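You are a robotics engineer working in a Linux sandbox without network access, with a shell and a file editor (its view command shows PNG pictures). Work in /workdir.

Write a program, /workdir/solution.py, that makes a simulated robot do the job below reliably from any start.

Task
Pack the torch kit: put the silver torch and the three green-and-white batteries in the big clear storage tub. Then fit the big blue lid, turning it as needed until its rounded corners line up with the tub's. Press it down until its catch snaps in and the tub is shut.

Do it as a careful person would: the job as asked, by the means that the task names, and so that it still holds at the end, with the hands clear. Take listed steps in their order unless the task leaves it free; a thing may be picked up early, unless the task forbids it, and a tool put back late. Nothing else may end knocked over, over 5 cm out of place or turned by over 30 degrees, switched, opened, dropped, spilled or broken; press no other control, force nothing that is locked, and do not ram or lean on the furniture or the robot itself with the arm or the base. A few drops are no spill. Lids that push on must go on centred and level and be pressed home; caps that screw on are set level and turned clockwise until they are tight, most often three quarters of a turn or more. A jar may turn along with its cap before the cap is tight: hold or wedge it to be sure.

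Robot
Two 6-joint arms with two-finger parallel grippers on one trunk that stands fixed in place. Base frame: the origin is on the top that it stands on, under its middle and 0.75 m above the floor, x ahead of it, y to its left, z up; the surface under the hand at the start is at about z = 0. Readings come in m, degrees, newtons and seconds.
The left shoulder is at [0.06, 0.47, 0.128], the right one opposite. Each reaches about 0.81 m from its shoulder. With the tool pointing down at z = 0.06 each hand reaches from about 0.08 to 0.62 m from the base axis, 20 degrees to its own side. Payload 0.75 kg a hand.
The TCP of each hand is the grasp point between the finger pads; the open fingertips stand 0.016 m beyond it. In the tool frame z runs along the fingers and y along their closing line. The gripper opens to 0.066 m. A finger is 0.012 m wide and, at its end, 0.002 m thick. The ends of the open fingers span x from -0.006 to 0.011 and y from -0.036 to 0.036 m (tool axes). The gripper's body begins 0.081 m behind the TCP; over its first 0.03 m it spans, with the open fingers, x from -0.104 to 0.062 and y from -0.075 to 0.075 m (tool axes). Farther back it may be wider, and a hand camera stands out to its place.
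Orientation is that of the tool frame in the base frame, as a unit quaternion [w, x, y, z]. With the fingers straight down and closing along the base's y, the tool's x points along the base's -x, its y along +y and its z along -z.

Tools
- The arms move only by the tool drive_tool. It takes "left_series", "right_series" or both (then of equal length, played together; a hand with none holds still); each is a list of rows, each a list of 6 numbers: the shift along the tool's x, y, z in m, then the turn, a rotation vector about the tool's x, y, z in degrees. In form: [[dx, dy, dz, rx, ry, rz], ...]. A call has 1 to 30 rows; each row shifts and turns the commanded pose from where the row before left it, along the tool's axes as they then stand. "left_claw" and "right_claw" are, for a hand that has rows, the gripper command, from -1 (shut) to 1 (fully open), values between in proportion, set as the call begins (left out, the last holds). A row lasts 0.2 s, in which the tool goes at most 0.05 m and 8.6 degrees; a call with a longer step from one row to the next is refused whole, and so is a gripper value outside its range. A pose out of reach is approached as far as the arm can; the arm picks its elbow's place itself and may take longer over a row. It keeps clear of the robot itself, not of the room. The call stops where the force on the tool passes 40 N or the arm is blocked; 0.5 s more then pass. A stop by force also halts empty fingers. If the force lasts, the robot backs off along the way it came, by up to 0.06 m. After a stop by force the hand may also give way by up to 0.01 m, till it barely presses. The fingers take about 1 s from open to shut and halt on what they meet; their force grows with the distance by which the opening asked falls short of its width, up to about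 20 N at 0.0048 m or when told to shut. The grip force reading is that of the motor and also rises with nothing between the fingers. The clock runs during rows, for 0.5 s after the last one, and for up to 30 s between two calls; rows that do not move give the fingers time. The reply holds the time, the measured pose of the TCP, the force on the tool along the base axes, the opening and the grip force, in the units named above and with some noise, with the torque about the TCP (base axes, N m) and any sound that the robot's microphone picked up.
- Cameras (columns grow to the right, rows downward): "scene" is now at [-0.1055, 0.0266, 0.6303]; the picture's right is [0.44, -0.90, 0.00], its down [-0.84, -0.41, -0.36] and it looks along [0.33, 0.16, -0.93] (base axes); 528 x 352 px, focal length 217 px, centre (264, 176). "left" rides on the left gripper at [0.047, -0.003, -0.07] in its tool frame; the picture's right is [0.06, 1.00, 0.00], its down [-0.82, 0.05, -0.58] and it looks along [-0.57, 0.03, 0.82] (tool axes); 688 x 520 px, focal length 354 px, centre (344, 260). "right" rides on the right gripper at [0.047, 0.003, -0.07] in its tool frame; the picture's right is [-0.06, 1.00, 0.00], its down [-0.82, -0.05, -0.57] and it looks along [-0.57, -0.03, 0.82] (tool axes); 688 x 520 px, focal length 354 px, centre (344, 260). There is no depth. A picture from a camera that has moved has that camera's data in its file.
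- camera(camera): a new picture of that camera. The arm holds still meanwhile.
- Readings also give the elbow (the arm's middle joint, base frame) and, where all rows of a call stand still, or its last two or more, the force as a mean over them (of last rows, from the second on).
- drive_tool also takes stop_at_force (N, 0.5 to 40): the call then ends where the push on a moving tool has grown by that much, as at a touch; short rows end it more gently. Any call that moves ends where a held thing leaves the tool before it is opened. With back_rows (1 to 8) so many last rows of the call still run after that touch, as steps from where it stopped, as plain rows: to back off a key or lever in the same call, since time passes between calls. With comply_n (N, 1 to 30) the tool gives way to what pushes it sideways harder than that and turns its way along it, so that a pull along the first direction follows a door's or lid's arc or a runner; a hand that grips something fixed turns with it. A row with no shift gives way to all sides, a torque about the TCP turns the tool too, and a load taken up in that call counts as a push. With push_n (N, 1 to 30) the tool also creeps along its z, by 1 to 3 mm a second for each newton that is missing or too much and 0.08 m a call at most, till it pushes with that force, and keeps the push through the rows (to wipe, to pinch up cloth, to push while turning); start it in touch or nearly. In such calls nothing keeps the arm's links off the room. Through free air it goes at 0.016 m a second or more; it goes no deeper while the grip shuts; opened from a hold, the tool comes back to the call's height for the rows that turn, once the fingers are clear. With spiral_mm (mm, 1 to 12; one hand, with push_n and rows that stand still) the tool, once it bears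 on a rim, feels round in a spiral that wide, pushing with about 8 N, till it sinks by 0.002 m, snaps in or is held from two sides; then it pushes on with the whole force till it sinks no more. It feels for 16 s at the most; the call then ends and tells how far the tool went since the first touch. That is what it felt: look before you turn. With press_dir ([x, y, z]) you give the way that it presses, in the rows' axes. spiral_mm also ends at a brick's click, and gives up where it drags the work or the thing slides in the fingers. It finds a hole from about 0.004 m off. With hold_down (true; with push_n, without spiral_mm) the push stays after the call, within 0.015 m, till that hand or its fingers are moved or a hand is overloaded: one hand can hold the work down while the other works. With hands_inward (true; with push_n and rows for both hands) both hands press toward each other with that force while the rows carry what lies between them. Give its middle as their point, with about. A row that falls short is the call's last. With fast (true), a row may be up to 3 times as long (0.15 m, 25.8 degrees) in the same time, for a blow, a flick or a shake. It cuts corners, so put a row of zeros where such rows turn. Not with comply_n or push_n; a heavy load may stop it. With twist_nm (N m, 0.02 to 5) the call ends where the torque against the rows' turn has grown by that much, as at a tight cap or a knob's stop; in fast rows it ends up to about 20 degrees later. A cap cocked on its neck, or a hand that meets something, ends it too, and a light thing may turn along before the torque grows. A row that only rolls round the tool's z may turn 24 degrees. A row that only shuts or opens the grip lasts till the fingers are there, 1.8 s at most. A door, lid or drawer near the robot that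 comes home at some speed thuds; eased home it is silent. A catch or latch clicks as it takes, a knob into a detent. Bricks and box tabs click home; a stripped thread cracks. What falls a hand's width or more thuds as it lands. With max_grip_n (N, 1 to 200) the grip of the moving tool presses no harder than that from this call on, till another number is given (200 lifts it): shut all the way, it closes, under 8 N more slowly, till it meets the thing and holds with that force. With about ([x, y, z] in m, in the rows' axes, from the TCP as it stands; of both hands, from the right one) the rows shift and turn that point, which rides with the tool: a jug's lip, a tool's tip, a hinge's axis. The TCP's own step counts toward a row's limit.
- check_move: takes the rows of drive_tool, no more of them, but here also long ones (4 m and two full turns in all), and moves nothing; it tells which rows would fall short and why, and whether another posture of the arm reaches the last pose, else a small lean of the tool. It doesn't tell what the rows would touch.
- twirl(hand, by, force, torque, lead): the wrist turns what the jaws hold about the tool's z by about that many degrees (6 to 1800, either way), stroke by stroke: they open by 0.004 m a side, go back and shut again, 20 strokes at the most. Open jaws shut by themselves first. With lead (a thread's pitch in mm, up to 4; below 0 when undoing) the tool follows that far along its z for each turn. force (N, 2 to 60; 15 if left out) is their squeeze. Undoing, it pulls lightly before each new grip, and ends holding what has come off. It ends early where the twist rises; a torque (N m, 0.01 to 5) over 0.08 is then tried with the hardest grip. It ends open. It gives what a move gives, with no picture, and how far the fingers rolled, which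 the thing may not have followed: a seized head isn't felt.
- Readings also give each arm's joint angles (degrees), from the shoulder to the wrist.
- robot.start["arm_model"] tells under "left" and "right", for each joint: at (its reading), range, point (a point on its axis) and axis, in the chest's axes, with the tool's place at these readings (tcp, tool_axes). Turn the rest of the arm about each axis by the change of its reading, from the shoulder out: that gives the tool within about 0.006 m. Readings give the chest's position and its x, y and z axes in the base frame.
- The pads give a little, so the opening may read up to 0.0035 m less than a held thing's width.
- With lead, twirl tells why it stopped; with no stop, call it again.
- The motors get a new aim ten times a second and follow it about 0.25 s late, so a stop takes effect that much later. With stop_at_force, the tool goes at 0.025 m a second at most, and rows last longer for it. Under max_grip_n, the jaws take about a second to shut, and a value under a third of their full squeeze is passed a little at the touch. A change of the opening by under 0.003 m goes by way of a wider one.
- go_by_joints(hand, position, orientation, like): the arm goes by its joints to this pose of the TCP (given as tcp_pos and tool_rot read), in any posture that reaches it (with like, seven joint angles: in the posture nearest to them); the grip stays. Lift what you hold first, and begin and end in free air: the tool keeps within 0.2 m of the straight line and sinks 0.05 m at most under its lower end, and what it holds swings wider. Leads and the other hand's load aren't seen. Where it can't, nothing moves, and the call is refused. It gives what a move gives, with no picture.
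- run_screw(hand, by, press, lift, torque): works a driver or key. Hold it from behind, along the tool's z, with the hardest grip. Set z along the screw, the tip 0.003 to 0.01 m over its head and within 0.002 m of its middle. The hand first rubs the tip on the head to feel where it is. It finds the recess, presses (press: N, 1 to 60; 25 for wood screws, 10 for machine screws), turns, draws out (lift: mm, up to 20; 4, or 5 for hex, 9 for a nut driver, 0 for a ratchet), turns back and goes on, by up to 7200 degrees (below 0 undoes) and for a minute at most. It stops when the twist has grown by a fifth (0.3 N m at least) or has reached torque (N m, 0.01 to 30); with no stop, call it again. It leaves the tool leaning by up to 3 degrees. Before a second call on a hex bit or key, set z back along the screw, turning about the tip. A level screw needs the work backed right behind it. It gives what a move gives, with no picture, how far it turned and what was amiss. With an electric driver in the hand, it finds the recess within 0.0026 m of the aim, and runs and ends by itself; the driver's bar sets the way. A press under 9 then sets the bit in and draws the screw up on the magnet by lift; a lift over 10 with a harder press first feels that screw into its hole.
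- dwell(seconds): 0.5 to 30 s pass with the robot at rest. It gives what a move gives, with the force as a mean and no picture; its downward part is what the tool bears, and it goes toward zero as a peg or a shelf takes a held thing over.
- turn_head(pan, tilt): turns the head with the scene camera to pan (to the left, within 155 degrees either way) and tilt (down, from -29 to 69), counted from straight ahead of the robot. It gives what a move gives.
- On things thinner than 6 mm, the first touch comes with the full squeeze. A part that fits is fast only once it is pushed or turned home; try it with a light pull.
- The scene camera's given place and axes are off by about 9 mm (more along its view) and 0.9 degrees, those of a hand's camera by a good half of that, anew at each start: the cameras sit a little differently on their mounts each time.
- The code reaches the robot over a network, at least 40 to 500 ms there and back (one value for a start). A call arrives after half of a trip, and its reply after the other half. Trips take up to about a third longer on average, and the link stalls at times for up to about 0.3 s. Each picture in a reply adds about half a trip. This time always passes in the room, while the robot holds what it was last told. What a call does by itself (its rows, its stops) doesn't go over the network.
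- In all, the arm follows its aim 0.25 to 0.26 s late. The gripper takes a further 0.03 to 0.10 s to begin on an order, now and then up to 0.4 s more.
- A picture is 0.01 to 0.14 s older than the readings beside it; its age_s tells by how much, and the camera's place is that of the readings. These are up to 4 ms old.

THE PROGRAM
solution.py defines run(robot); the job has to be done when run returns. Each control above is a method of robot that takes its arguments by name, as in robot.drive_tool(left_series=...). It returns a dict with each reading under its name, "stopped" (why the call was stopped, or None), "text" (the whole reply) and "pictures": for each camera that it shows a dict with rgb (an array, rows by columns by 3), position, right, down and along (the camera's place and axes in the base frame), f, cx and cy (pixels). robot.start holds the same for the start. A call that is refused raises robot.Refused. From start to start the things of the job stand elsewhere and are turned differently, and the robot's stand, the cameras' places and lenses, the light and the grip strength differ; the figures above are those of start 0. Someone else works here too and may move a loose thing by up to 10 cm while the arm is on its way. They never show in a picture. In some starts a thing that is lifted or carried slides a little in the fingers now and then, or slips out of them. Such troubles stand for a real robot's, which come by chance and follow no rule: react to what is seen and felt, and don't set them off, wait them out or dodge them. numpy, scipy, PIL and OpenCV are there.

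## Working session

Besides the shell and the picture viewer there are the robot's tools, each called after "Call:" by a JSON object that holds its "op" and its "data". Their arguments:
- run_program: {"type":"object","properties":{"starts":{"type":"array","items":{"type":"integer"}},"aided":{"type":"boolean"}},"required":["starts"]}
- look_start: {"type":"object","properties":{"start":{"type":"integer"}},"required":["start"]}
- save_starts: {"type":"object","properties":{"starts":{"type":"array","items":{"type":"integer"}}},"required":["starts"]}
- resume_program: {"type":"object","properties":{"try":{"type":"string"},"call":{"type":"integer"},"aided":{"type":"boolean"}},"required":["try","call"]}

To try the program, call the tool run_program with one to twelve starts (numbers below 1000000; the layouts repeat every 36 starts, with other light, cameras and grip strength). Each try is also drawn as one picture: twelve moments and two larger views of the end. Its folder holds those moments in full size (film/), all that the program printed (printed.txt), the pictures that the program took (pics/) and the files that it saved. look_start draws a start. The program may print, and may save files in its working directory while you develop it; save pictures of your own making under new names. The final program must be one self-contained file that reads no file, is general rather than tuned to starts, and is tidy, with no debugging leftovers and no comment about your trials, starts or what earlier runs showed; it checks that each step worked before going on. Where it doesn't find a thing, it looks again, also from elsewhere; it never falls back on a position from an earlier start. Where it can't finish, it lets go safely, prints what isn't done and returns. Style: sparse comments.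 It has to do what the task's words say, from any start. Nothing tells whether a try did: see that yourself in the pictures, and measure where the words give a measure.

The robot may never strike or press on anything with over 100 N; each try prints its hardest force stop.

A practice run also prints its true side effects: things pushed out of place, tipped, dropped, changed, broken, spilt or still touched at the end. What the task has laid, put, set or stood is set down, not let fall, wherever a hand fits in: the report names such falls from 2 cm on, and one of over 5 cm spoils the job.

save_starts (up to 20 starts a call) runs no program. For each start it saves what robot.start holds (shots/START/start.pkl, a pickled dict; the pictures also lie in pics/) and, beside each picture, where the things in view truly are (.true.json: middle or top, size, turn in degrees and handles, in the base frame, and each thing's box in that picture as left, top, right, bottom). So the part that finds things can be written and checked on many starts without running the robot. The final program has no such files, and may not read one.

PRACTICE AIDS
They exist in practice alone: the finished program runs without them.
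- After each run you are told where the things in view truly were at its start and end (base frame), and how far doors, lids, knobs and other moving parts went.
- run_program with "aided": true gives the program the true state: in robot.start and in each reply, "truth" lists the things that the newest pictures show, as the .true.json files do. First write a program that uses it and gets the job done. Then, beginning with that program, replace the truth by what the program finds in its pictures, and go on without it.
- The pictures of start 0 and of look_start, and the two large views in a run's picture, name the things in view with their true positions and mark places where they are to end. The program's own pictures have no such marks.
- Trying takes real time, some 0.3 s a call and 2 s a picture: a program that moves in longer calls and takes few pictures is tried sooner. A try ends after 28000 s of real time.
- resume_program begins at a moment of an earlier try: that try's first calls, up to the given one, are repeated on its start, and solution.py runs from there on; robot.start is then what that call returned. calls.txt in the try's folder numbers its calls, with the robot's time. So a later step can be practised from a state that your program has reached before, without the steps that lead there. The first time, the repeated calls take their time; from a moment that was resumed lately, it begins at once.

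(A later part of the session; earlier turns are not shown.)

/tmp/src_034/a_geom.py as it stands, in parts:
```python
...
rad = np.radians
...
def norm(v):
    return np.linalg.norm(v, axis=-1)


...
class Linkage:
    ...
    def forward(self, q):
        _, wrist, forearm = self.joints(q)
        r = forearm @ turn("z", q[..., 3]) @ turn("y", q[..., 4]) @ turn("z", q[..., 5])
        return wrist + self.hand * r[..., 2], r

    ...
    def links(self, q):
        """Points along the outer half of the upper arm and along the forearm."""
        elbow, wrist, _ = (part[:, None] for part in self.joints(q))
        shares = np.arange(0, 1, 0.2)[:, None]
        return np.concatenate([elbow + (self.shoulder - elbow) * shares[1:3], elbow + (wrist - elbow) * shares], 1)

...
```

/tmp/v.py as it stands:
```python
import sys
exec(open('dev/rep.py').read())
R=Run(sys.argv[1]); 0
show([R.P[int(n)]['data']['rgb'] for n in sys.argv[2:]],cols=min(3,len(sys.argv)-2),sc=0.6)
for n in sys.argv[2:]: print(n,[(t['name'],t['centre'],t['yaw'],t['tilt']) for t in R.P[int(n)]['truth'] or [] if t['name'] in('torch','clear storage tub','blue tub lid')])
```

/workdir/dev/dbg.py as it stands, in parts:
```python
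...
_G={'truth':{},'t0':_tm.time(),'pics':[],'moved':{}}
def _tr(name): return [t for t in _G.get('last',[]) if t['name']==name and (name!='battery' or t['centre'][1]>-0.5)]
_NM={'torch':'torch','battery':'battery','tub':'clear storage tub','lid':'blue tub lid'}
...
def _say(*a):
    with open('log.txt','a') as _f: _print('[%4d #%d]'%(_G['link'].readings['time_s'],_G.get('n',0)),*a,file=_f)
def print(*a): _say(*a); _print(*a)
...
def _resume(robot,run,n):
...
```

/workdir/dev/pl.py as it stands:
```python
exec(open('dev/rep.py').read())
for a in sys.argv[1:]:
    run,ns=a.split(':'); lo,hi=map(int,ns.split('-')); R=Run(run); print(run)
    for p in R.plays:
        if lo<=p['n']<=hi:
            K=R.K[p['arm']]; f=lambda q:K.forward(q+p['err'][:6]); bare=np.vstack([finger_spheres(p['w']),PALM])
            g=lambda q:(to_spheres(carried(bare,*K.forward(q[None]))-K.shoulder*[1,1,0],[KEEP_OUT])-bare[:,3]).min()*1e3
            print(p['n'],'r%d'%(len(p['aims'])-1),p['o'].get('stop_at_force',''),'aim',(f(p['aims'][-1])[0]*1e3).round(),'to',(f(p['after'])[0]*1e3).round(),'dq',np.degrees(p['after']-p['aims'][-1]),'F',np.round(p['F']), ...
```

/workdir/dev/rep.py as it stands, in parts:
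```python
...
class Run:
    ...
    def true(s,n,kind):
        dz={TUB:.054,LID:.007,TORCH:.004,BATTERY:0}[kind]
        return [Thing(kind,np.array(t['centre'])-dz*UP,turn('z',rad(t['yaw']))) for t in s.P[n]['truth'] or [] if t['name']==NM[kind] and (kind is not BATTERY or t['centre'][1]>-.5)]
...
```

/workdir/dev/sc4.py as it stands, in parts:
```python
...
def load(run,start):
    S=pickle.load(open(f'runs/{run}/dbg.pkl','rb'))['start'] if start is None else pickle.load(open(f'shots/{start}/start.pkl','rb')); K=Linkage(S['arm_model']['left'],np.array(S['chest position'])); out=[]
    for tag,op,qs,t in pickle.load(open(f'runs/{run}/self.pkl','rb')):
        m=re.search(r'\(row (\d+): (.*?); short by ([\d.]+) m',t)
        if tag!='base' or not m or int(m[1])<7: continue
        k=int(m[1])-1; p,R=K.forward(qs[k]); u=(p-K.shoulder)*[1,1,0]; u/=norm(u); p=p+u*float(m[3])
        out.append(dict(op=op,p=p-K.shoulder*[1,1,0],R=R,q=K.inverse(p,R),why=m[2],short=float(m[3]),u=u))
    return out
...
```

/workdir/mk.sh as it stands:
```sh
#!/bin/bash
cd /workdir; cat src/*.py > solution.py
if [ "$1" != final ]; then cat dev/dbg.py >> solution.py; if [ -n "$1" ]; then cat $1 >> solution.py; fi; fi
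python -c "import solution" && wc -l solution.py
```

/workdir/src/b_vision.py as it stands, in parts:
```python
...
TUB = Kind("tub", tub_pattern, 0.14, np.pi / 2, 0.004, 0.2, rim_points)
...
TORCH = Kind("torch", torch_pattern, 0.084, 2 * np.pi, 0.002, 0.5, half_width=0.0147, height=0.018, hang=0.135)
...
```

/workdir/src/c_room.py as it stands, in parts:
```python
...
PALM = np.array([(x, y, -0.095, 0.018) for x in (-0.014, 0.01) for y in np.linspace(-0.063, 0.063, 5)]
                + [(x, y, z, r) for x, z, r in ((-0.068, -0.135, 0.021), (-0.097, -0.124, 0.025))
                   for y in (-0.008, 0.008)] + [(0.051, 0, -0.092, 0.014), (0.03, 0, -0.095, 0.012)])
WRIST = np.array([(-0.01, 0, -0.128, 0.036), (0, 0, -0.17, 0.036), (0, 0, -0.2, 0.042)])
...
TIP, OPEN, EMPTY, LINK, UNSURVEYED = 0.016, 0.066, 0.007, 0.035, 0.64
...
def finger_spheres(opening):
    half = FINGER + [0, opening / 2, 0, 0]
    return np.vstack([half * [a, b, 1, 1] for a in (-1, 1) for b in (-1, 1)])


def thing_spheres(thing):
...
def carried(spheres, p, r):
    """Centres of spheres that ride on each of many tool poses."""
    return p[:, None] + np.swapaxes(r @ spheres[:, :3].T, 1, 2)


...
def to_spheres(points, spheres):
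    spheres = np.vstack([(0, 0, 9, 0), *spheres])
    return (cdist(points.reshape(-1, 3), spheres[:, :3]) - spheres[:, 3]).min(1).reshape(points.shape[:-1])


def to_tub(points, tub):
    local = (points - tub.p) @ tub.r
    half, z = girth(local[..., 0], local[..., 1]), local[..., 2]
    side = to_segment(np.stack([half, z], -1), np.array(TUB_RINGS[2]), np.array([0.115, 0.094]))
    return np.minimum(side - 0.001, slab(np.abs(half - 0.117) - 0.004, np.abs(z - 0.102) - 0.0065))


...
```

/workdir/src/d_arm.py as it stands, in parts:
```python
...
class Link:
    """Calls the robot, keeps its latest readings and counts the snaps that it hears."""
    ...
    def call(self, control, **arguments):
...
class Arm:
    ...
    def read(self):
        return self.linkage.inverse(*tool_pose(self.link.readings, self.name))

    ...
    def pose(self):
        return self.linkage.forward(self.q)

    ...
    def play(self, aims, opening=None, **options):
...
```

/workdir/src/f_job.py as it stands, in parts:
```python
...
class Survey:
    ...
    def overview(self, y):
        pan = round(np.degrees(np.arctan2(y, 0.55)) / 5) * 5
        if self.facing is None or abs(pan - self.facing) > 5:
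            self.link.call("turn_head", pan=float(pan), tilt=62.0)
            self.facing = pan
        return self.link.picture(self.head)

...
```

```bash
cd /workdir; cat > /tmp/t2.py <<'EOF'
exec(open('dev/rep.py').read())
R=Run(sys.argv[1]); a,b=map(int,sys.argv[2].split('-')); step=int(sys.argv[3]) if len(sys.argv)>3 else 3
n0=max(n for n in R.P if n<=a and R.true(n,TUB)); tub=R.true(n0,TUB)[0]
for p in R.plays:
    if a<=p['n']<=b:
        K=R.K[p['arm']]; q=p['aims']+p['err'][:6]; P,Rr=K.forward(q)
        parts=dict(fing=finger_spheres(p['w']),palm=PALM,wrist=WRIST)
        for i in list(range(0,len(q)-1,step))+[len(q)-1]:
            g={k:(to_tub(carried(s,P[i:i+1],Rr[i:i+1]),tub)[0]-s[:,3]) for k,s in parts.items()}
            print(p['n'],i,(P[i]*1e3).round(),np.degrees(q[i]).round(),{k:(int(v.min()*1e3),int(v.argmin())) for k,v in g.items()},'link',int((to_tub(K.links(q[i:i+1]),tub).min()-LINK)*1e3))
        q=p['after']+p['err'][:6]; print('  after',np.degrees(q).round(),np.degrees(p['err'][:6]))
EOF
python /tmp/t2.py 037_start28 63-65 4; python /tmp/v.py 037_start28 62 66 81
```

```text
63 0 [146.  85. 221.] [ 76.  38.  47.  14.  74. 131.] {'fing': (110, 7), 'palm': (159, 12), 'wrist': (187, 0)} link 239
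63 3 [146.  85. 221.] [ 76.  38.  47.  14.  74. 131.] {'fing': (110, 7), 'palm': (159, 12), 'wrist': (187, 0)} link 239
  after [ 76.  39.  46.  14.  74. 131.] [-0.3 -0.3 -0.   0.4  1.4 -0.8]
64 0 [146.  85. 221.] [ 76.  38.  47.  14.  74. 131.] {'fing': (110, 7), 'palm': (159, 12), 'wrist': (187, 0)} link 239
64 4 [145.  87. 213.] [ 77.  38.  47.  13.  73. 126.] {'fing': (103, 0), 'palm': (155, 12), 'wrist': (180, 0)} link 238
64 8 [146.  89. 206.] [ 77.  38.  48.  12.  71. 116.] {'fing': (93, 0), 'palm': (151, 0), 'wrist': (174, 0)} link 237
64 12 [148.  91. 196.] [ 78.  39.  50.  10.  69. 100.] {'fing': (78, 0), 'palm': (133, 0), 'wrist': (165, 0)} link 232
64 16 [149.  94. 183.] [79. 39. 51.  7. 67. 80.] {'fing': (61, 0), 'palm': (116, 0), 'wrist': (155, 0)} link 222
64 20 [150.  97. 169.] [80. 39. 53.  4. 64. 57.] {'fing': (48, 0), 'palm': (103, 5), 'wrist': (143, 0)} link 212
64 24 [151. 100. 154.] [81. 40. 55.  1. 60. 33.] {'fing': (40, 14), 'palm': (95, 5), 'wrist': (132, 0)} link 200
64 28 [151. 102. 140.] [82. 40. 58. -2. 57.  8.] {'fing': (38, 15), 'palm': (87, 14), 'wrist': (120, 0)} link 189
64 30 [151. 104. 133.] [82. 41. 59. -3. 56. -4.] {'fing': (39, 16), 'palm': (77, 14), 'wrist': (115, 0)} link 184
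  after [82. 41. 58. -3. 56. -4.] [-0.3 -0.3 -0.   0.4  1.4 -0.8]
65 0 [151. 105. 134.] [82. 41. 58. -3. 56. -4.] {'fing': (41, 16), 'palm': (79, 14), 'wrist': (116, 0)} link 185
65 4 [149. 106. 120.] [ 83.  41.  61.  -6.  52. -27.] {'fing': (46, 16), 'palm': (64, 14), 'wrist': (104, 0)} link 174
65 8 [148. 107. 110.] [ 84.  41.  62.  -9.  50. -47.] {'fing': (47, 25), 'palm': (59, 14), 'wrist': (95, 0)} link 166
65 12 [146. 108. 102.] [ 84.  42.  64. -11.  48. -63.] {'fing': (36, 25), 'palm': (57, 9), 'wrist': (88, 0)} link 160
65 16 [144. 109.  96.] [ 85.  42.  65. -12.  46. -74.] {'fing': (30, 26), 'palm': (45, 9), 'wrist': (84, 0)} link 157
65 20 [144. 109.  95.] [ 85.  42.  65. -13.  46. -78.] {'fing': (28, 26), 'palm': (42, 9), 'wrist': (82, 0)} link 155
  after [ 85.  42.  64. -13.  46. -77.] [-0.3 -0.3 -0.   0.4  1.4 -0.8]
62 [('torch', [0.151, 0.146, 0.022], 171.0, 0), ('clear storage tub', [0.29, -0.045, 0.054], -90.0, 0)]
66 [('torch', [0.151, 0.146, 0.022], 171.0, 0), ('clear storage tub', [0.228, -0.058, 0.055], -98.0, 0)]
81 [('torch', [0.137, 0.117, 0.236], 172.0, 3), ('clear storage tub', [0.219, -0.072, 0.054], -103.0, 0)]
```

View /tmp/a.png

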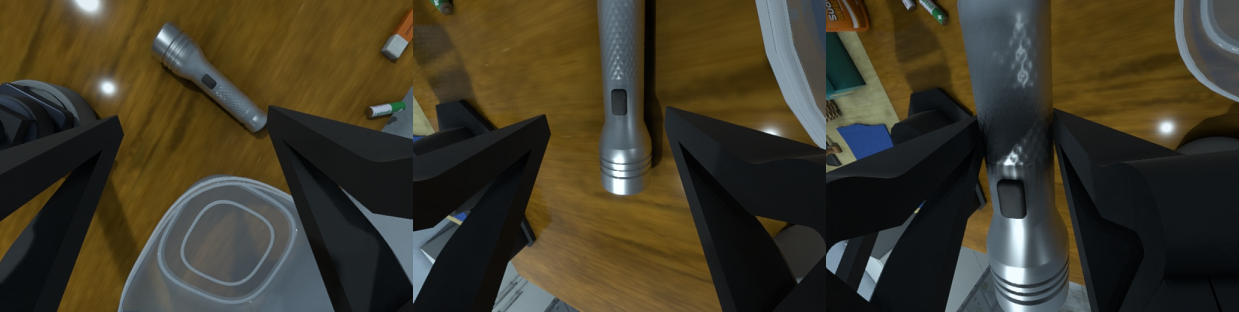

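```bash
cd /workdir; grep -n "Setback" runs/037_start{16,27,29,32}/log.txt | cut -c1-150; python dev/pl.py 037_start31:141-151 037_start28:200-206 | cut -c1-200
```

```text
runs/037_start16/log.txt:18:[ 302 #120] Setback: something is in the way
runs/037_start16/log.txt:29:[ 450 #184] Setback: something is in the way
runs/037_start16/log.txt:48:[ 699 #294] Setback: no free way for the lid
runs/037_start27/log.txt:12:[ 228 #91] Setback: something is in the way
runs/037_start27/log.txt:29:[ 430 #178] Setback: something is in the way
runs/037_start29/log.txt:34:[ 601 #217] Setback: something is in the way
runs/037_start29/log.txt:53:[ 808 #309] Setback: stopped in row 1 (right hand): the held thing left the tool; the commanded pose is now the measured o
runs/037_start29/log.txt:67:[ 901 #357] Setback: stopped in row 3 (right hand): the held thing left the tool; the commanded pose is now the measured o
runs/037_start29/log.txt:93:[1067 #474] Setback: stopped in row 2 (right hand): the held thing left the tool; the commanded pose is now the measured o
runs/037_start32/log.txt:31:[ 473 #199] Setback: something is in the way
runs/037_start32/log.txt:53:[ 773 #328] Setback: no free way for the lid
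037_start31
141 r30  aim [272. -37. 178.] to [274. -40. 155.] dq [-0.1  2.9 -0.9  0.5  0.5  0.1] F [ 11. -24.   5.] w12.8 ko 402/400 
142 r21  aim [263. -41. 182.] to [264. -44. 157.] dq [ 0.   2.9 -0.3 -0.1  0.2  0.2] F [ 11. -18.   3.] w12.8 ko 376/373 
145 r12 20 aim [249. -64. 108.] to [251. -63. 103.] dq [ 0.3  0.5  0.1 -0.3 -0.3  0.1] F [ 3. -5.  6.] w12.8 ko 370/370 
146 r10 20 aim [242. -84.  69.] to [244. -72.  71.] dq [ 1.  -1.1  1.1 -0.1  2.2 -0.1] F [ 0. -4. -1.] w12.8 ko 378/370 row 8 (left hand): 
147 r5 26 aim [243. -81.  74.] to [243. -77.  71.] dq [ 0.1 -0.   0.3  0.2  0.6 -0.1] F [-5. 14.  1.] w12.8 ko 375/373 
148 r2  aim [243. -77.  71.] to [243. -77.  71.] dq [ 0.  -0.1  0.2 -0.  -0.3  0.1] F [ 2. -4.  3.] w12.8 ko 373/373 
149 r10 20 aim [234. -98.  40.] to [239. -82.  55.] dq [ 1.1 -2.9  2.1  0.5  2.3  0.1] F [ 4. -8. -2.] w12.8 ko 384/375 row 5 (left hand): 
150 r5 26 aim [237. -91.  57.] to [238. -87.  59.] dq [ 0.2 -0.5  0.4  0.3  0.7 -0.1] F [-8. 20.  0.] w12.8 ko 380/377 
151 r2  aim [238. -87.  59.] to [238. -87.  59.] dq [ 0.   0.  -0.1  0.   0.1 -0. ] F [ 0. -1.  0.] w12.8 ko 377/378 
037_start28
202 r14 20 aim [194. -91. 107.] to [196. -93. 105.] dq [ 0.   0.8 -1.   0.3  0.3 -0.2] F [ 2. -5.  6.] w12.6 ko 385/387 
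203 r10 20 aim [ 191. -101.   63.] to [ 192. -101.   56.] dq [ 0.   0.7 -0.1  0.3 -0.3 -0. ] F [ 2. -6.  5.] w12.6 ko 384/384 
204 r6 20 aim [ 190. -113.   39.] to [ 190. -102.   46.] dq [ 0.4 -1.5  1.   0.1  2.5  0.2] F [ 1.  1. -3.] w12.6 ko 391/384 row 3 (left hand): 
205 r5 26 aim [ 189. -105.   43.] to [ 189. -106.   47.] dq [ 0.  -0.2 -0.4  0.1  0.4  0. ] F [ 2. -1.  4.] w12.6 ko 385/386 
206 r2  aim [ 189. -106.   47.] to [ 189. -106.   47.] dq [-0.   0.  -0.1  0.2  0.3 -0.1] F [-5. 17. -1.] w12.6 ko 386/386 
```

```bash
cd /workdir; ls runs | tr '\n' ' '; du -sh runs; df -h /workdir | tail -1; grep -h "tub moved" runs/0{29,33,34}*/log.txt | awk '$0 ~ /moved [0-9][0-9]\./' | cut -c1-100; grep -l "tub moved [3-9][0-9]\." runs/0*/log.txt
```

```text
003_start1 004_start1 006_start1 007_start1 008_start2 009_start2 010_start2 011_start1 012_start2 013_start2 014_start2 015_start6 016_start6 017_start2 018_start2 019_start2 019_start6 020_start6 021_start6 022_start6 023_start13 023_start2 023_start7 024_start13 025_start13 026_start1 026_start13 026_start2 026_start25 026_start33 026_start35 026_start4 026_start5 027_start0 027_start1 027_start11 027_start13 027_start33 027_start35 027_start4 027_start5 028_start0 028_start1 028_start11 028_start13 028_start25 028_start35 028_start4 028_start5 029_start10 029_start14 029_start15 029_start17 029_start19 029_start22 029_start3 029_start30 029_start34 029_start48 029_start8 029_start9 030_start22 031_start22 032_start0 033_start0 033_start1 033_start10 033_start15 033_start34 033_start35 033_start5 033_start9 034_start1 034_start15 034_start18 034_start20 034_start24 034_start26 034_start35 034_start5 035_start35 036_start35 037_start16 037_start21 037_start23 037_start27 037_start28 037_start29 037_start31 037_start32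 8.0G	runs
/dev/vda        252G  9.6G   72G  12% /
[ 492 #185]  tub moved 10.4 tub at [237.  44.   0.] err [2.1 2.3 0. ] yaw -0.2 sc 189.00
[ 636 #275]  tub moved 10.0 tub at [235.  58.   0.] err [-2.9  0.1  0. ] yaw 3.5 sc 153.00
[ 428 #184]  tub moved 10.6 tub at [255. -22.   0.] err [2.4 1.6 0. ] yaw -0.0 sc 125.00
[ 384 #148]  tub moved 11.5 tub at [239. -57.   0.] err [ 1.1 -3.6  0. ] yaw -0.6 sc 204.00
runs/037_start28/log.txt
```

```bash
cd /workdir; grep -H "not under the hand\|where one was expected\|does not stay\|not seen where" runs/0{26,27,28,29,33,34,37}*/log.txt | grep -v start31 | cut -c1-120; cat > dev/x6.py <<'EOF'
def RESUME(robot):
    job=_resume(robot,'037_start28',63); arm=job.arms[1]
    D=_pk.load(open('/workdir/runs/037_start28/dbg.pkl','rb')); A=np.vstack([p['aims'][1:] for p in D['plays'] if p['n'] in (64,65)]); arm.aim=[p for p in D['plays'] if p['n']==64][0]['aims'][0]; del D
    job.facing=None; job.overview(0)
    for i in range(0,len(A),4):
        arm.play(np.vstack([arm.aim,A[i:i+4]])); job.overview(0); _say(i,arm.pose[0]*1e3,[(t['centre'],t['yaw'],t['tilt']) for t in _tr(_NM['tub'])])
EOF
./mk.sh dev/x6.py
```

```text
runs/027_start0/log.txt:[ 717 #320] Setback: the torch is not under the hand
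runs/027_start0/log.txt:[ 725 #326] Setback: no torch where one was expected
runs/027_start1/log.txt:[ 336 #129] Setback: the torch is not under the hand
runs/027_start13/log.txt:[ 530 #234] Setback: no battery where one was expected
runs/027_start13/log.txt:[ 554 #248] Setback: the torch is not under the hand
runs/027_start13/log.txt:[ 578 #261] Setback: the torch is not under the hand
runs/027_start33/log.txt:[ 744 #240] Setback: the lid is not under the hand
runs/027_start33/log.txt:[ 900 #305] Setback: the lid is not under the hand
runs/027_start35/log.txt:[ 328 #117] Setback: the battery is not under the hand
runs/027_start35/log.txt:[ 470 #187] Setback: the battery is not under the hand
runs/027_start5/log.txt:[ 425 #158] Setback: the torch is not under the hand
runs/027_start5/log.txt:[ 505 #192] Setback: no battery where one was expected
runs/029_start48/log.txt:[ 436 #163] Setback: no battery where one was expected
runs/029_start8/log.txt:[ 296 #117] Setback: no battery where one was expected
runs/033_start34/log.txt:[ 188 #67] Setback: the torch is not under the hand
runs/034_start20/log.txt:[ 168 #59] Setback: the torch is not under the hand
2088 solution.pygrep: runs/026*/log.txt: No such file or directory
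```

Call:
{"op": "resume_program", "data": {"try": "037_start28", "call": 63, "aided": true}}

```text
start 28: the program ran to its end; ended at 235 s after 28 calls; force stops 0; side effects: toy tub was pushed out of place; toy tub is still touched; picture: runs/038_start28/film.png
truly, at the start (base frame, m): torch middle [0.151, 0.146, 0.022], turned 171.0 degrees; clear storage tub middle [0.29, -0.045, 0.054], turned -90.0 degrees; battery middle [0.274, 0.37, 0.007], turned -141.0 degrees; battery middle [0.381, 0.244, 0.007], turned 40.0 degrees; battery middle [0.312, 0.425, 0.007], turned 21.0 degrees; eraser middle [0.34, 0.335, 0.006], turned -90.0 degrees; pink battery box lid middle [0.37, -0.609, 0.028], turned to -0.0 degrees (shut 0.0, open 110.0); battery middle [0.345, -0.588, 0.011], turned -90.0 degrees; blue tub lid middle [0.29, -0.335, 0.007], turned -90.0 degrees; battery middle [0.396, -0.598, 0.011], turned -89.0 degrees; pink battery box middle [0.37, -0.609, 0.011], turned -90.0 degrees; battery middle [0.369, -0.635, 0.011], turned -93.0 degrees; surface spray bottle trigger middle [0.294, 0.57, 0.18], turned to -0.0 degrees (shut 0.0, open 20.0); surface spray bottle middle [0.325, 0.57, 0.112], turned 0.0 degrees
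truly, at the end (base frame, m): torch middle [0.151, 0.146, 0.022], turned 171.0 degrees; clear storage tub middle [0.227, -0.058, 0.054], turned -98.0 degrees; battery middle [0.274, 0.37, 0.007], turned -141.0 degrees; battery middle [0.381, 0.244, 0.007], turned 40.0 degrees; battery middle [0.312, 0.425, 0.007], turned 21.0 degrees; surface spray bottle trigger middle [0.294, 0.57, 0.18], turned to -0.0 degrees (shut 0.0, open 20.0); surface spray bottle middle [0.325, 0.57, 0.112], turned 0.0 degrees; eraser middle [0.34, 0.335, 0.006], turned -90.0 degrees; gift box lid middle [0.26, 0.77, 0.087], turned -84.0 degrees; gift box middle [0.26, 0.77, 0.039], turned -84.0 degrees
truly, parts that move: pink battery box lid turns from 0 (shut) to 110 (open) degrees: -0 at the start, -0 to -0 on the way, -0 at the end; surface spray bottle trigger turns from 0 (shut) to 20 (open) degrees: -0 at the start, -0 to -0 on the way, -0 at the end
```

```bash
cd /workdir; cat runs/038_start28/log.txt
```

```text
[ 210 #67] 0 [146.9  89.2 208.5] [([0.29, -0.045, 0.054], -90.0, 0)]
[ 212 #69] 4 [148.8  90.9 201.6] [([0.29, -0.045, 0.054], -90.0, 0)]
[ 214 #71] 8 [150.   93.3 190.7] [([0.29, -0.045, 0.054], -90.0, 0)]
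[ 216 #73] 12 [150.6  96.3 178.6] [([0.229, -0.037, 0.054], -90.0, 0)]
[ 218 #75] 16 [152.1  99.4 164.4] [([0.206, -0.035, 0.054], -90.0, 0)]
[ 220 #77] 20 [152.9 101.6 149.7] [([0.206, -0.035, 0.054], -90.0, 0)]
[ 222 #79] 24 [152.  104.7 135.6] [([0.206, -0.035, 0.054], -90.0, 0)]
[ 224 #81] 28 [151.6 106.9 121.5] [([0.206, -0.035, 0.054], -90.0, 0)]
[ 226 #83] 32 [148.6 108.6 109.1] [([0.207, -0.035, 0.054], -90.0, 0)]
[ 228 #85] 36 [146.6 110.2 103.6] [([0.219, -0.048, 0.054], -92.0, 0)]
[ 230 #87] 40 [143.7 112.6  99.5] [([0.226, -0.055, 0.054], -95.0, 0)]
[ 232 #89] 44 [141.6 114.1  97.4] [([0.227, -0.058, 0.054], -98.0, 0)]
[ 234 #91] 48 [140.9 113.9  96.8] [([0.227, -0.058, 0.054], -98.0, 0)]
[ 234 #91] end rss 245 MB cpu 2 s
```

```bash
cd /workdir; cat > dev/x7.py <<'EOF'
def RESUME(robot):
    _G['link']=Link(robot); _G['link'].call('dwell',seconds=1.0)
EOF
./mk.sh dev/x7.py
```

```text
2084 solution.py
```

Call:
{"op": "resume_program", "data": {"try": "038_start28", "call": 78, "aided": true}}

```text
start 28: the program ran to its end; ended at 224 s after 1 calls; force stops 0; side effects: none; picture: runs/039_start28/film.png
truly, at the start (base frame, m): torch middle [0.151, 0.146, 0.022], turned 171.0 degrees; clear storage tub middle [0.29, -0.045, 0.054], turned -90.0 degrees; battery middle [0.274, 0.37, 0.007], turned -141.0 degrees; battery middle [0.381, 0.244, 0.007], turned 40.0 degrees; battery middle [0.312, 0.425, 0.007], turned 21.0 degrees; eraser middle [0.34, 0.335, 0.006], turned -90.0 degrees; pink battery box lid middle [0.37, -0.609, 0.028], turned to -0.0 degrees (shut 0.0, open 110.0); battery middle [0.345, -0.588, 0.011], turned -90.0 degrees; blue tub lid middle [0.29, -0.335, 0.007], turned -90.0 degrees; battery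 middle [0.396, -0.598, 0.011], turned -89.0 degrees; pink battery box middle [0.37, -0.609, 0.011], turned -90.0 degrees; battery middle [0.369, -0.635, 0.011], turned -93.0 degrees; surface spray bottle trigger middle [0.294, 0.57, 0.18], turned to -0.0 degrees (shut 0.0, open 20.0); surface spray bottle middle [0.325, 0.57, 0.112], turned 0.0 degrees
truly, at the end (base frame, m): torch middle [0.151, 0.146, 0.022], turned 171.0 degrees; clear storage tub middle [0.206, -0.035, 0.054], turned -90.0 degrees; battery middle [0.274, 0.37, 0.007], turned -141.0 degrees; battery middle [0.381, 0.244, 0.007], turned 40.0 degrees; battery middle [0.312, 0.425, 0.007], turned 21.0 degrees; surface spray bottle trigger middle [0.294, 0.57, 0.18], turned to -0.0 degrees (shut 0.0, open 20.0); surface spray bottle middle [0.325, 0.57, 0.112], turned 0.0 degrees; eraser middle [0.34, 0.335, 0.006], turned -90.0 degrees; gift box lid middle [0.26, 0.77, 0.087], turned -84.0 degrees; gift box middle [0.26, 0.77, 0.039], turned -84.0 degrees
truly, parts that move: pink battery box lid turns from 0 (shut) to 110 (open) degrees: -0 at the start, -0 to -0 on the way, -0 at the end; surface spray bottle trigger turns from 0 (shut) to 20 (open) degrees: -0 at the start, -0 to -0 on the way, -0 at the end
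```

Call:
{"op": "resume_program", "data": {"try": "038_start28", "call": 85, "aided": true}}

```text
start 28: the program ran to its end; ended at 230 s after 1 calls; force stops 0; side effects: toy tub is still touched; picture: runs/040_start28/film.png
truly, at the start (base frame, m): torch middle [0.151, 0.146, 0.022], turned 171.0 degrees; clear storage tub middle [0.29, -0.045, 0.054], turned -90.0 degrees; battery middle [0.274, 0.37, 0.007], turned -141.0 degrees; battery middle [0.381, 0.244, 0.007], turned 40.0 degrees; battery middle [0.312, 0.425, 0.007], turned 21.0 degrees; eraser middle [0.34, 0.335, 0.006], turned -90.0 degrees; pink battery box lid middle [0.37, -0.609, 0.028], turned to -0.0 degrees (shut 0.0, open 110.0); battery middle [0.345, -0.588, 0.011], turned -90.0 degrees; blue tub lid middle [0.29, -0.335, 0.007], turned -90.0 degrees; battery middle [0.396, -0.598, 0.011], turned -89.0 degrees; pink battery box middle [0.37, -0.609, 0.011], turned -90.0 degrees; battery middle [0.369, -0.635, 0.011], turned -93.0 degrees; surface spray bottle trigger middle [0.294, 0.57, 0.18], turned to -0.0 degrees (shut 0.0, open 20.0); surface spray bottle middle [0.325, 0.57, 0.112], turned 0.0 degrees
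truly, at the end (base frame, m): torch middle [0.151, 0.146, 0.022], turned 171.0 degrees; clear storage tub middle [0.22, -0.047, 0.054], turned -92.0 degrees; battery middle [0.274, 0.37, 0.007], turned -141.0 degrees; battery middle [0.381, 0.244, 0.007], turned 40.0 degrees; battery middle [0.312, 0.425, 0.007], turned 21.0 degrees; surface spray bottle trigger middle [0.294, 0.57, 0.18], turned to -0.0 degrees (shut 0.0, open 20.0); surface spray bottle middle [0.325, 0.57, 0.112], turned 0.0 degrees; eraser middle [0.34, 0.335, 0.006], turned -90.0 degrees; gift box lid middle [0.26, 0.77, 0.087], turned -84.0 degrees; gift box middle [0.26, 0.77, 0.039], turned -84.0 degrees
truly, parts that move: pink battery box lid turns from 0 (shut) to 110 (open) degrees: -0 at the start, -0 to -0 on the way, -0 at the end; surface spray bottle trigger turns from 0 (shut) to 20 (open) degrees: -0 at the start, -0 to -0 on the way, -0 at the end
```

```bash
cd /workdir; python dev/pl.py 037_start16:112-120 037_start16:178-184 037_start27:84-91 037_start27:172-178 037_start29:211-217 037_start32:193-199 | cut -c1-170
```

```text
037_start16
113 r6  aim [276. -52. 162.] to [275. -53. 153.] dq [ 0.1  0.7  0.6 -0.4 -0.5  0.4] F [-12.  22.  -7.] w12.7 ko 389/387 
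116 r11 20 aim [264. -67. 108.] to [267. -68. 103.] dq [ 0.1  1.  -1.   0.4  0.4 -0.5] F [ 3. -4.  6.] w12.7 ko 380/382 
117 r10 20 aim [260. -78.  63.] to [261. -77.  55.] dq [ 0.2  0.8  0.   0.3 -0.  -0.1] F [ 3. -5.  5.] w12.7 ko 379/378 
118 r6 20 aim [257. -91.  40.] to [259. -78.  47.] dq [ 0.7 -1.5  1.   0.3  2.8  0.4] F [ 2. -6. -1.] w12.7 ko 386/378 row 3 (left hand): 
119 r5 26 aim [256. -83.  45.] to [258. -82.  46.] dq [ 0.2  0.1 -0.4  0.   0.5 -0. ] F [ 5. -9.  4.] w12.7 ko 379/380 
120 r2  aim [258. -82.  46.] to [257. -82.  46.] dq [-0.   0.1 -0.2 -0.1  0.3 -0.1] F [-4.  6.  0.] w12.7 ko 380/380 
037_start16
180 r14 20 aim [335. -19. 107.] to [336. -21. 105.] dq [-0.2  0.8 -1.   0.3  0.7 -0.3] F [ 1. -5.  7.] w12.7 ko 375/377 
181 r10 20 aim [345. -28.  62.] to [345. -28.  58.] dq [-0.1  0.6 -0.3  0.2  0.   0.1] F [ 1. -5.  5.] w12.7 ko 377/377 
182 r7 20 aim [356. -37.  39.] to [350. -30.  44.] dq [-0.2 -1.3  1.2 -0.1  1.6 -0.3] F [ 2. -4. -1.] w12.7 ko 385/379 row 5 (left hand): 
183 r5 26 aim [353. -37.  46.] to [351. -33.  47.] dq [-0.  -0.4  0.4 -0.   0.7  0.3] F [-9. 17.  1.] w12.7 ko 384/381 
184 r2  aim [351. -33.  47.] to [350. -32.  46.] dq [-0.   0.   0.   0.1  0.3  0.4] F [-8. 15. -1.] w12.7 ko 381/380 
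037_start27
84 r9 20 aim [291. -86.  72.] to [284. -71.  82.] dq [-0.1 -2.3  1.2 -0.6  3.9  0.2] F [-0. -1. -3.] w26.5 ko 392/382 row 5 (left hand): 
85 r5 26 aim [283. -76.  79.] to [285. -76.  78.] dq [ 0.1  0.2 -0.4  0.2  0.5 -0.2] F [ 4. -7.  2.] w26.5 ko 382/383 
86 r4 20 aim [290. -86.  72.] to [286. -78.  74.] dq [-0.2 -1.4  1.7  0.3  0.9  0.6] F [ 1. -2. -2.] w26.5 ko 392/384 row 3 (left hand): 
87 r5 26 aim [288. -85.  76.] to [287. -83.  76.] dq [-0.  -0.3  0.5  0.1  0.2 -0.1] F [-7. 19. -2.] w26.5 ko 391/389 
88 r2  aim [287. -83.  76.] to [286. -83.  76.] dq [-0.   0.  -0.1 -0.3  0.   0. ] F [-3.  3. -1.] w26.5 ko 389/389 
89 r10 20 aim [297. -95.  43.] to [288. -85.  72.] dq [-0.4 -4.5  2.2 -0.6  2.7 -0.6] F [  5. -10.   1.] w26.5 ko 399/391 row 3 (left hand): 
90 r5 26 aim [289. -88.  74.] to [289. -85.  72.] dq [ 0.1 -0.4  0.9 -0.4 -0.1 -0.4] F [-8. 22. -4.] w26.5 ko 395/392 
91 r2  aim [289. -85.  72.] to [288. -85.  72.] dq [-0.1  0.1 -0.1  0.   0.2 -0.1] F [ 2. -4.  0.] w26.5 ko 392/392 
037_start27
172 r30  aim [293. -81. 191.] to [293. -79. 184.] dq [-0.1  0.4  0.5  0.4  0.5 -0.5] F [-6. 21. -5.] w12.4 ko 414/411 
173 r3  aim [284. -97. 186.] to [283. -96. 176.] dq [-0.1  0.6  0.5  0.2  0.   0.2] F [-6. 15. -2.] w12.4 ko 422/420 
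176 r15 20 aim [ 312. -117.  122.] to [ 296. -106.  142.] dq [-1.3 -3.5  1.9 -0.1  3.4  1. ] F [-2.  6. -4.] w12.4 ko 430/422 row 9 (left hand): 
177 r5 26 aim [ 302. -109.  146.] to [ 299. -109.  149.] dq [-0.3 -0.1 -0.3  0.3  0.7 -0.1] F [-6. 17. -3.] w12.4 ko 426/426 
178 r2  aim [ 299. -109.  149.] to [ 299. -110.  149.] dq [-0.   0.1 -0.1  0.   0.1 -0.1] F [-2.  6. -0.] w12.4 ko 426/426 
037_start29
211 r15 20 aim [344. -66. 116.] to [344. -68. 112.] dq [-0.2  0.9 -0.9  0.3  0.4  0.3] F [-1. -1.  4.] w12.9 ko 392/394 
212 r10 20 aim [355. -81.  75.] to [351. -75.  70.] dq [-0.2  0.1  0.1  0.4  2.   0. ] F [-1.  4. -4.] w12.9 ko 402/397 row 9 (left hand): 
213 r4 26 aim [351. -79.  69.] to [351. -79.  71.] dq [ 0.1  0.1 -0.5 -0.3  0.6  0.4] F [ 2. -4.  3.] w12.9 ko 398/399 
214 r2  aim [351. -79.  71.] to [351. -79.  71.] dq [-0.   0.1 -0.2 -0.   0.2  0.1] F [ 2. -5.  1.] w12.9 ko 399/399 
215 r8 20 aim [364. -91.  47.] to [355. -81.  70.] dq [-0.1 -4.   2.8 -0.8  2.   1. ] F [  6. -13.  -0.] w12.9 ko 411/402 row 4 (left hand): 
216 r5 26 aim [355. -86.  72.] to [356. -83.  74.] dq [ 0.2 -0.6  0.9  0.  -0.2 -0. ] F [-10.  21.  -2.] w12.9 ko 406/404 
217 r2  aim [356. -83.  74.] to [356. -83.  73.] dq [-0.   0.   0.   0.1 -0.  -0.4] F [ 2. -3.  3.] w12.9 ko 404/404 
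037_start32
193 r1  aim [ 256. -115.  180.] to [ 257. -118.  171.] dq [ 0.1  1.7 -1.6 -0.3  0.7  0.4] F [-10.  26.  -8.] w12.6 ko 435/436 
194 r19  aim [276. -86. 191.] to [278. -89. 155.] dq [-0.1  3.5 -0.2  0.4 -0.  -0.1] F [ 11. -23.   3.] w12.6 ko 423/418 
197 r11 20 aim [ 271. -117.  120.] to [275. -94. 143.] dq [ 1.5 -3.9  1.7  0.4  4.5 -0.3] F [-3.  5. -3.] w12.6 ko 430/418 row 4 (left hand): 
198 r5 26 aim [271. -98. 140.] to [274. -99. 145.] dq [ 0.1  0.1 -1.   0.5  0.7 -0.6] F [ 2. -4.  5.] w12.6 ko 419/421 
199 r2  aim [274. -99. 145.] to [274. -98. 144.] dq [ 0.   0.1 -0.1  0.1  0.2 -0.1] F [-8. 17. -3.] w12.6 ko 421/421 
```

```bash
cd /workdir; cat > dev/gap.py <<'EOF'
exec(open('dev/rep.py').read())
last=None
for arg in sys.argv[1:]:
    run,ns=arg.split(':')
    if run!=last: R=None; R=Run(run); last=run; C=pickle.load(open(f'runs/{run}/ckpt.pkl','rb'))['ckpt']
    a,b=map(int,ns.split('-')); n0=max(n for n in R.P if n<=a and R.true(n,TUB)); tub=R.true(n0,TUB)[0]
    tor=[R.true(n,TORCH) for n in R.P if n<=a and R.true(n,TORCH)][-1][0]
    print(run,'tub',(tub.p*1e3).round())
    for p in R.plays:
        if a<=p['n']<=b:
            K=R.K[p['arm']]; q=p['after']+p['err'][:6]; P,Rr=K.forward(q[None])
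            parts=dict(fing=finger_spheres(p['w']),palm=PALM,wrist=WRIST)
            g={k:(to_tub(carried(s,P,Rr),tub)[0]-s[:,3]) for k,s in parts.items()}
            f=finger_spheres(p['w']); gt=(to_spheres(carried(f,P,Rr),[thing_spheres(tor)])[0]-f[:,3]).min()
            i=np.argmin(norm((p['aims']-p['after']-rad([0,-1,0,0,0,0]))*[1,1,1,0,0,0]))
            print(p['n'],(P[0]*1e3).round(),np.degrees(q).round(),'row',i,'dq',np.degrees(p['after']-p['aims'][i]),{k:(int(v.min()*1e3),int(v.argmin())) for k,v in g.items()},'torch',int(gt*1e3),'tool z',Rr[0][:,2].round(2).tolist())
EOF
python dev/gap.py 037_start16:117-119 037_start16:181-183 037_start27:84-84 037_start27:176-177 037_start29:211-215 037_start32:197-198 037_start31:145-149 037_start28:203-205 | cut -c1-230
```

```text
037_start16 tub [292. -57.   0.]
117 [261. -77.  55.] [-65.  54.  49. -15.  66. -83.] row 9 dq [ 0.1  1.2  0.2  0.2 -0.6 -0.1] {'fing': (55, 26), 'palm': (25, 13), 'wrist': (76, 0)} torch 20 tool z [-0.13, -0.29, -0.95]
118 [259. -78.  47.] [-65.  54.  49. -16.  65. -83.] row 1 dq [ 0.2  1.2  0.3  0.   0.6 -0. ] {'fing': (53, 21), 'palm': (21, 13), 'wrist': (73, 0)} torch 18 tool z [-0.14, -0.29, -0.95]
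119 [258. -82.  46.] [-66.  54.  49. -16.  64. -83.] row 1 dq [-0.   0.6 -0.1 -0.2 -0.9 -0.3] {'fing': (50, 14), 'palm': (21, 13), 'wrist': (74, 0)} torch 19 tool z [-0.13, -0.3, -0.94]
037_start16 tub [291. -55.   0.]
181 [345. -28.  58.] [-63.  49.  57.   9.  58.  37.] row 9 dq [-0.   1.1 -0.2  0.1 -0.5  0.1] {'fing': (30, 26), 'palm': (21, 14), 'wrist': (65, 0)} torch 38 tool z [0.25, -0.19, -0.95]
182 [350. -30.  44.] [-63.  51.  57.   9.  57.  37.] row 3 dq [-0.   1.   0.3 -0.   0.3 -0.1] {'fing': (25, 21), 'palm': (10, 14), 'wrist': (56, 0)} torch 34 tool z [0.25, -0.18, -0.95]
183 [351. -33.  47.] [-63.  51.  56.   9.  57.  38.] row 1 dq [ 0.   0.5  0.1 -0.1  0.2  0.5] {'fing': (25, 21), 'palm': (13, 14), 'wrist': (58, 0)} torch 34 tool z [0.25, -0.19, -0.95]
037_start27 tub [290. -70.   0.]
84 [284. -71.  82.] [-69.  45.  61.   7.  50.  42.] row 3 dq [ 0.1  1.3  0.4 -0.4  0.8  0.1] {'fing': (52, 5), 'palm': (24, 5), 'wrist': (76, 0)} torch 115 tool z [0.24, -0.35, -0.91]
037_start27 tub [288. -91.   0.]
176 [ 296. -106.  142.] [-73.  47.  49.  20.  55. -53.] row 7 dq [-0.2  1.2  0.2 -0.1  0.4  0.5] {'fing': (85, 0), 'palm': (77, 14), 'wrist': (124, 0)} torch 89 tool z [0.42, -0.39, -0.82]
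177 [ 299. -109.  149.] [-73.  47.  48.  20.  55. -54.] row 1 dq [-0.1  0.7 -0.6  0.1  0.  -0.6] {'fing': (83, 0), 'palm': (82, 14), 'wrist': (130, 0)} torch 95 tool z [0.42, -0.4, -0.81]
037_start29 tub [303. -60.   0.]
211 [344. -68. 112.] [-64.  48.  50.   6.  57.  98.] row 15 dq [-0.2  0.9 -0.9  0.3  0.4  0.3] {'fing': (58, 22), 'palm': (53, 5), 'wrist': (106, 0)} torch 55 tool z [0.26, -0.34, -0.9]
212 [351. -75.  70.] [-63.  53.  49.   6.  55.  97.] row 9 dq [-0.2  0.7 -0.1  0.4  1.7  0. ] {'fing': (44, 21), 'palm': (28, 5), 'wrist': (82, 0)} torch 26 tool z [0.25, -0.32, -0.91]
213 [351. -79.  71.] [-63.  53.  49.   5.  53.  98.] row 0 dq [ 0.   0.7  0.3 -0.7 -1.5  1. ] {'fing': (43, 21), 'palm': (29, 5), 'wrist': (83, 0)} torch 29 tool z [0.25, -0.34, -0.9]
214 [351. -79.  71.] [-63.  53.  49.   5.  54.  98.] row 2 dq [-0.   0.1 -0.2 -0.   0.2  0.1] {'fing': (43, 21), 'palm': (29, 5), 'wrist': (83, 0)} torch 28 tool z [0.25, -0.34, -0.91]
215 [355. -81.  70.] [-63.  54.  48.   5.  53.  98.] row 1 dq [ 0.1  0.7  0.  -0.4  0.3  0.4] {'fing': (39, 21), 'palm': (29, 5), 'wrist': (82, 0)} torch 30 tool z [0.26, -0.35, -0.9]
037_start32 tub [ 293. -100.    0.]
197 [275. -94. 143.] [-63.  44.  52. -21.  58.  14.] row 2 dq [ 0.2  1.1  0.5 -0.2  0.6  0. ] {'fing': (78, 26), 'palm': (75, 14), 'wrist': (118, 0)} torch 83 tool z [-0.08, -0.53, -0.84]
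198 [274. -99. 145.] [-64.  45.  52. -21.  56.  14.] row 0 dq [-0.4  0.8 -0.   0.2 -1.4 -0.3] {'fing': (82, 26), 'palm': (76, 14), 'wrist': (120, 0)} torch 85 tool z [-0.06, -0.55, -0.84]
037_start31 tub [290. -60.   0.]
145 [251. -63. 103.] [-63.  46.  56. -24.  65. -77.] row 11 dq [ 0.1  0.9  0.2 -0.3 -0.8  0.2] {'fing': (57, 24), 'palm': (41, 4), 'wrist': (86, 0)} torch 49 tool z [-0.22, -0.39, -0.89]
146 [244. -72.  71.] [-64.  49.  56. -25.  62. -76.] row 6 dq [ 0.3  1.1  0.4 -0.2  0.4 -0.1] {'fing': (46, 26), 'palm': (19, 4), 'wrist': (67, 0)} torch 23 tool z [-0.23, -0.38, -0.9]
147 [243. -77.  71.] [-64.  49.  56. -24.  61. -77.] row 1 dq [-0.3  0.7 -0.1  0.5 -0.6 -0.3] {'fing': (44, 26), 'palm': (21, 4), 'wrist': (70, 0)} torch 25 tool z [-0.21, -0.39, -0.9]
148 [243. -77.  71.] [-64.  49.  56. -24.  60. -77.] row 2 dq [ 0.  -0.1  0.2 -0.  -0.3  0.1] {'fing': (44, 26), 'palm': (21, 4), 'wrist': (70, 0)} torch 25 tool z [-0.21, -0.4, -0.9]
149 [239. -82.  55.] [-65.  51.  56. -25.  59. -76.] row 3 dq [ 0.1  1.2  0.4 -0.   0.2  0.1] {'fing': (37, 21), 'palm': (17, 9), 'wrist': (63, 0)} torch 17 tool z [-0.22, -0.39, -0.9]
037_start28 tub [223. -63.   0.]
203 [ 192. -101.   56.] [-73.  49.  58. -16.  54.  71.] row 9 dq [-0.   1.2  0.   0.2 -0.8  0. ] {'fing': (44, 7), 'palm': (26, 0), 'wrist': (76, 0)} torch 36 tool z [-0.11, -0.39, -0.92]
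204 [ 190. -102.   46.] [-73.  50.  58. -17.  54.  71.] row 1 dq [ 0.2  1.3  0.3 -0.3  0.5  0.4] {'fing': (40, 7), 'palm': (21, 0), 'wrist': (70, 0)} torch 31 tool z [-0.12, -0.38, -0.92]
205 [ 189. -106.   47.] [-73.  50.  58. -16.  52.  70.] row 1 dq [-0.1  0.6 -0.1  0.2 -0.8 -0.6] {'fing': (37, 7), 'palm': (19, 0), 'wrist': (68, 0)} torch 34 tool z [-0.11, -0.39, -0.91]
```

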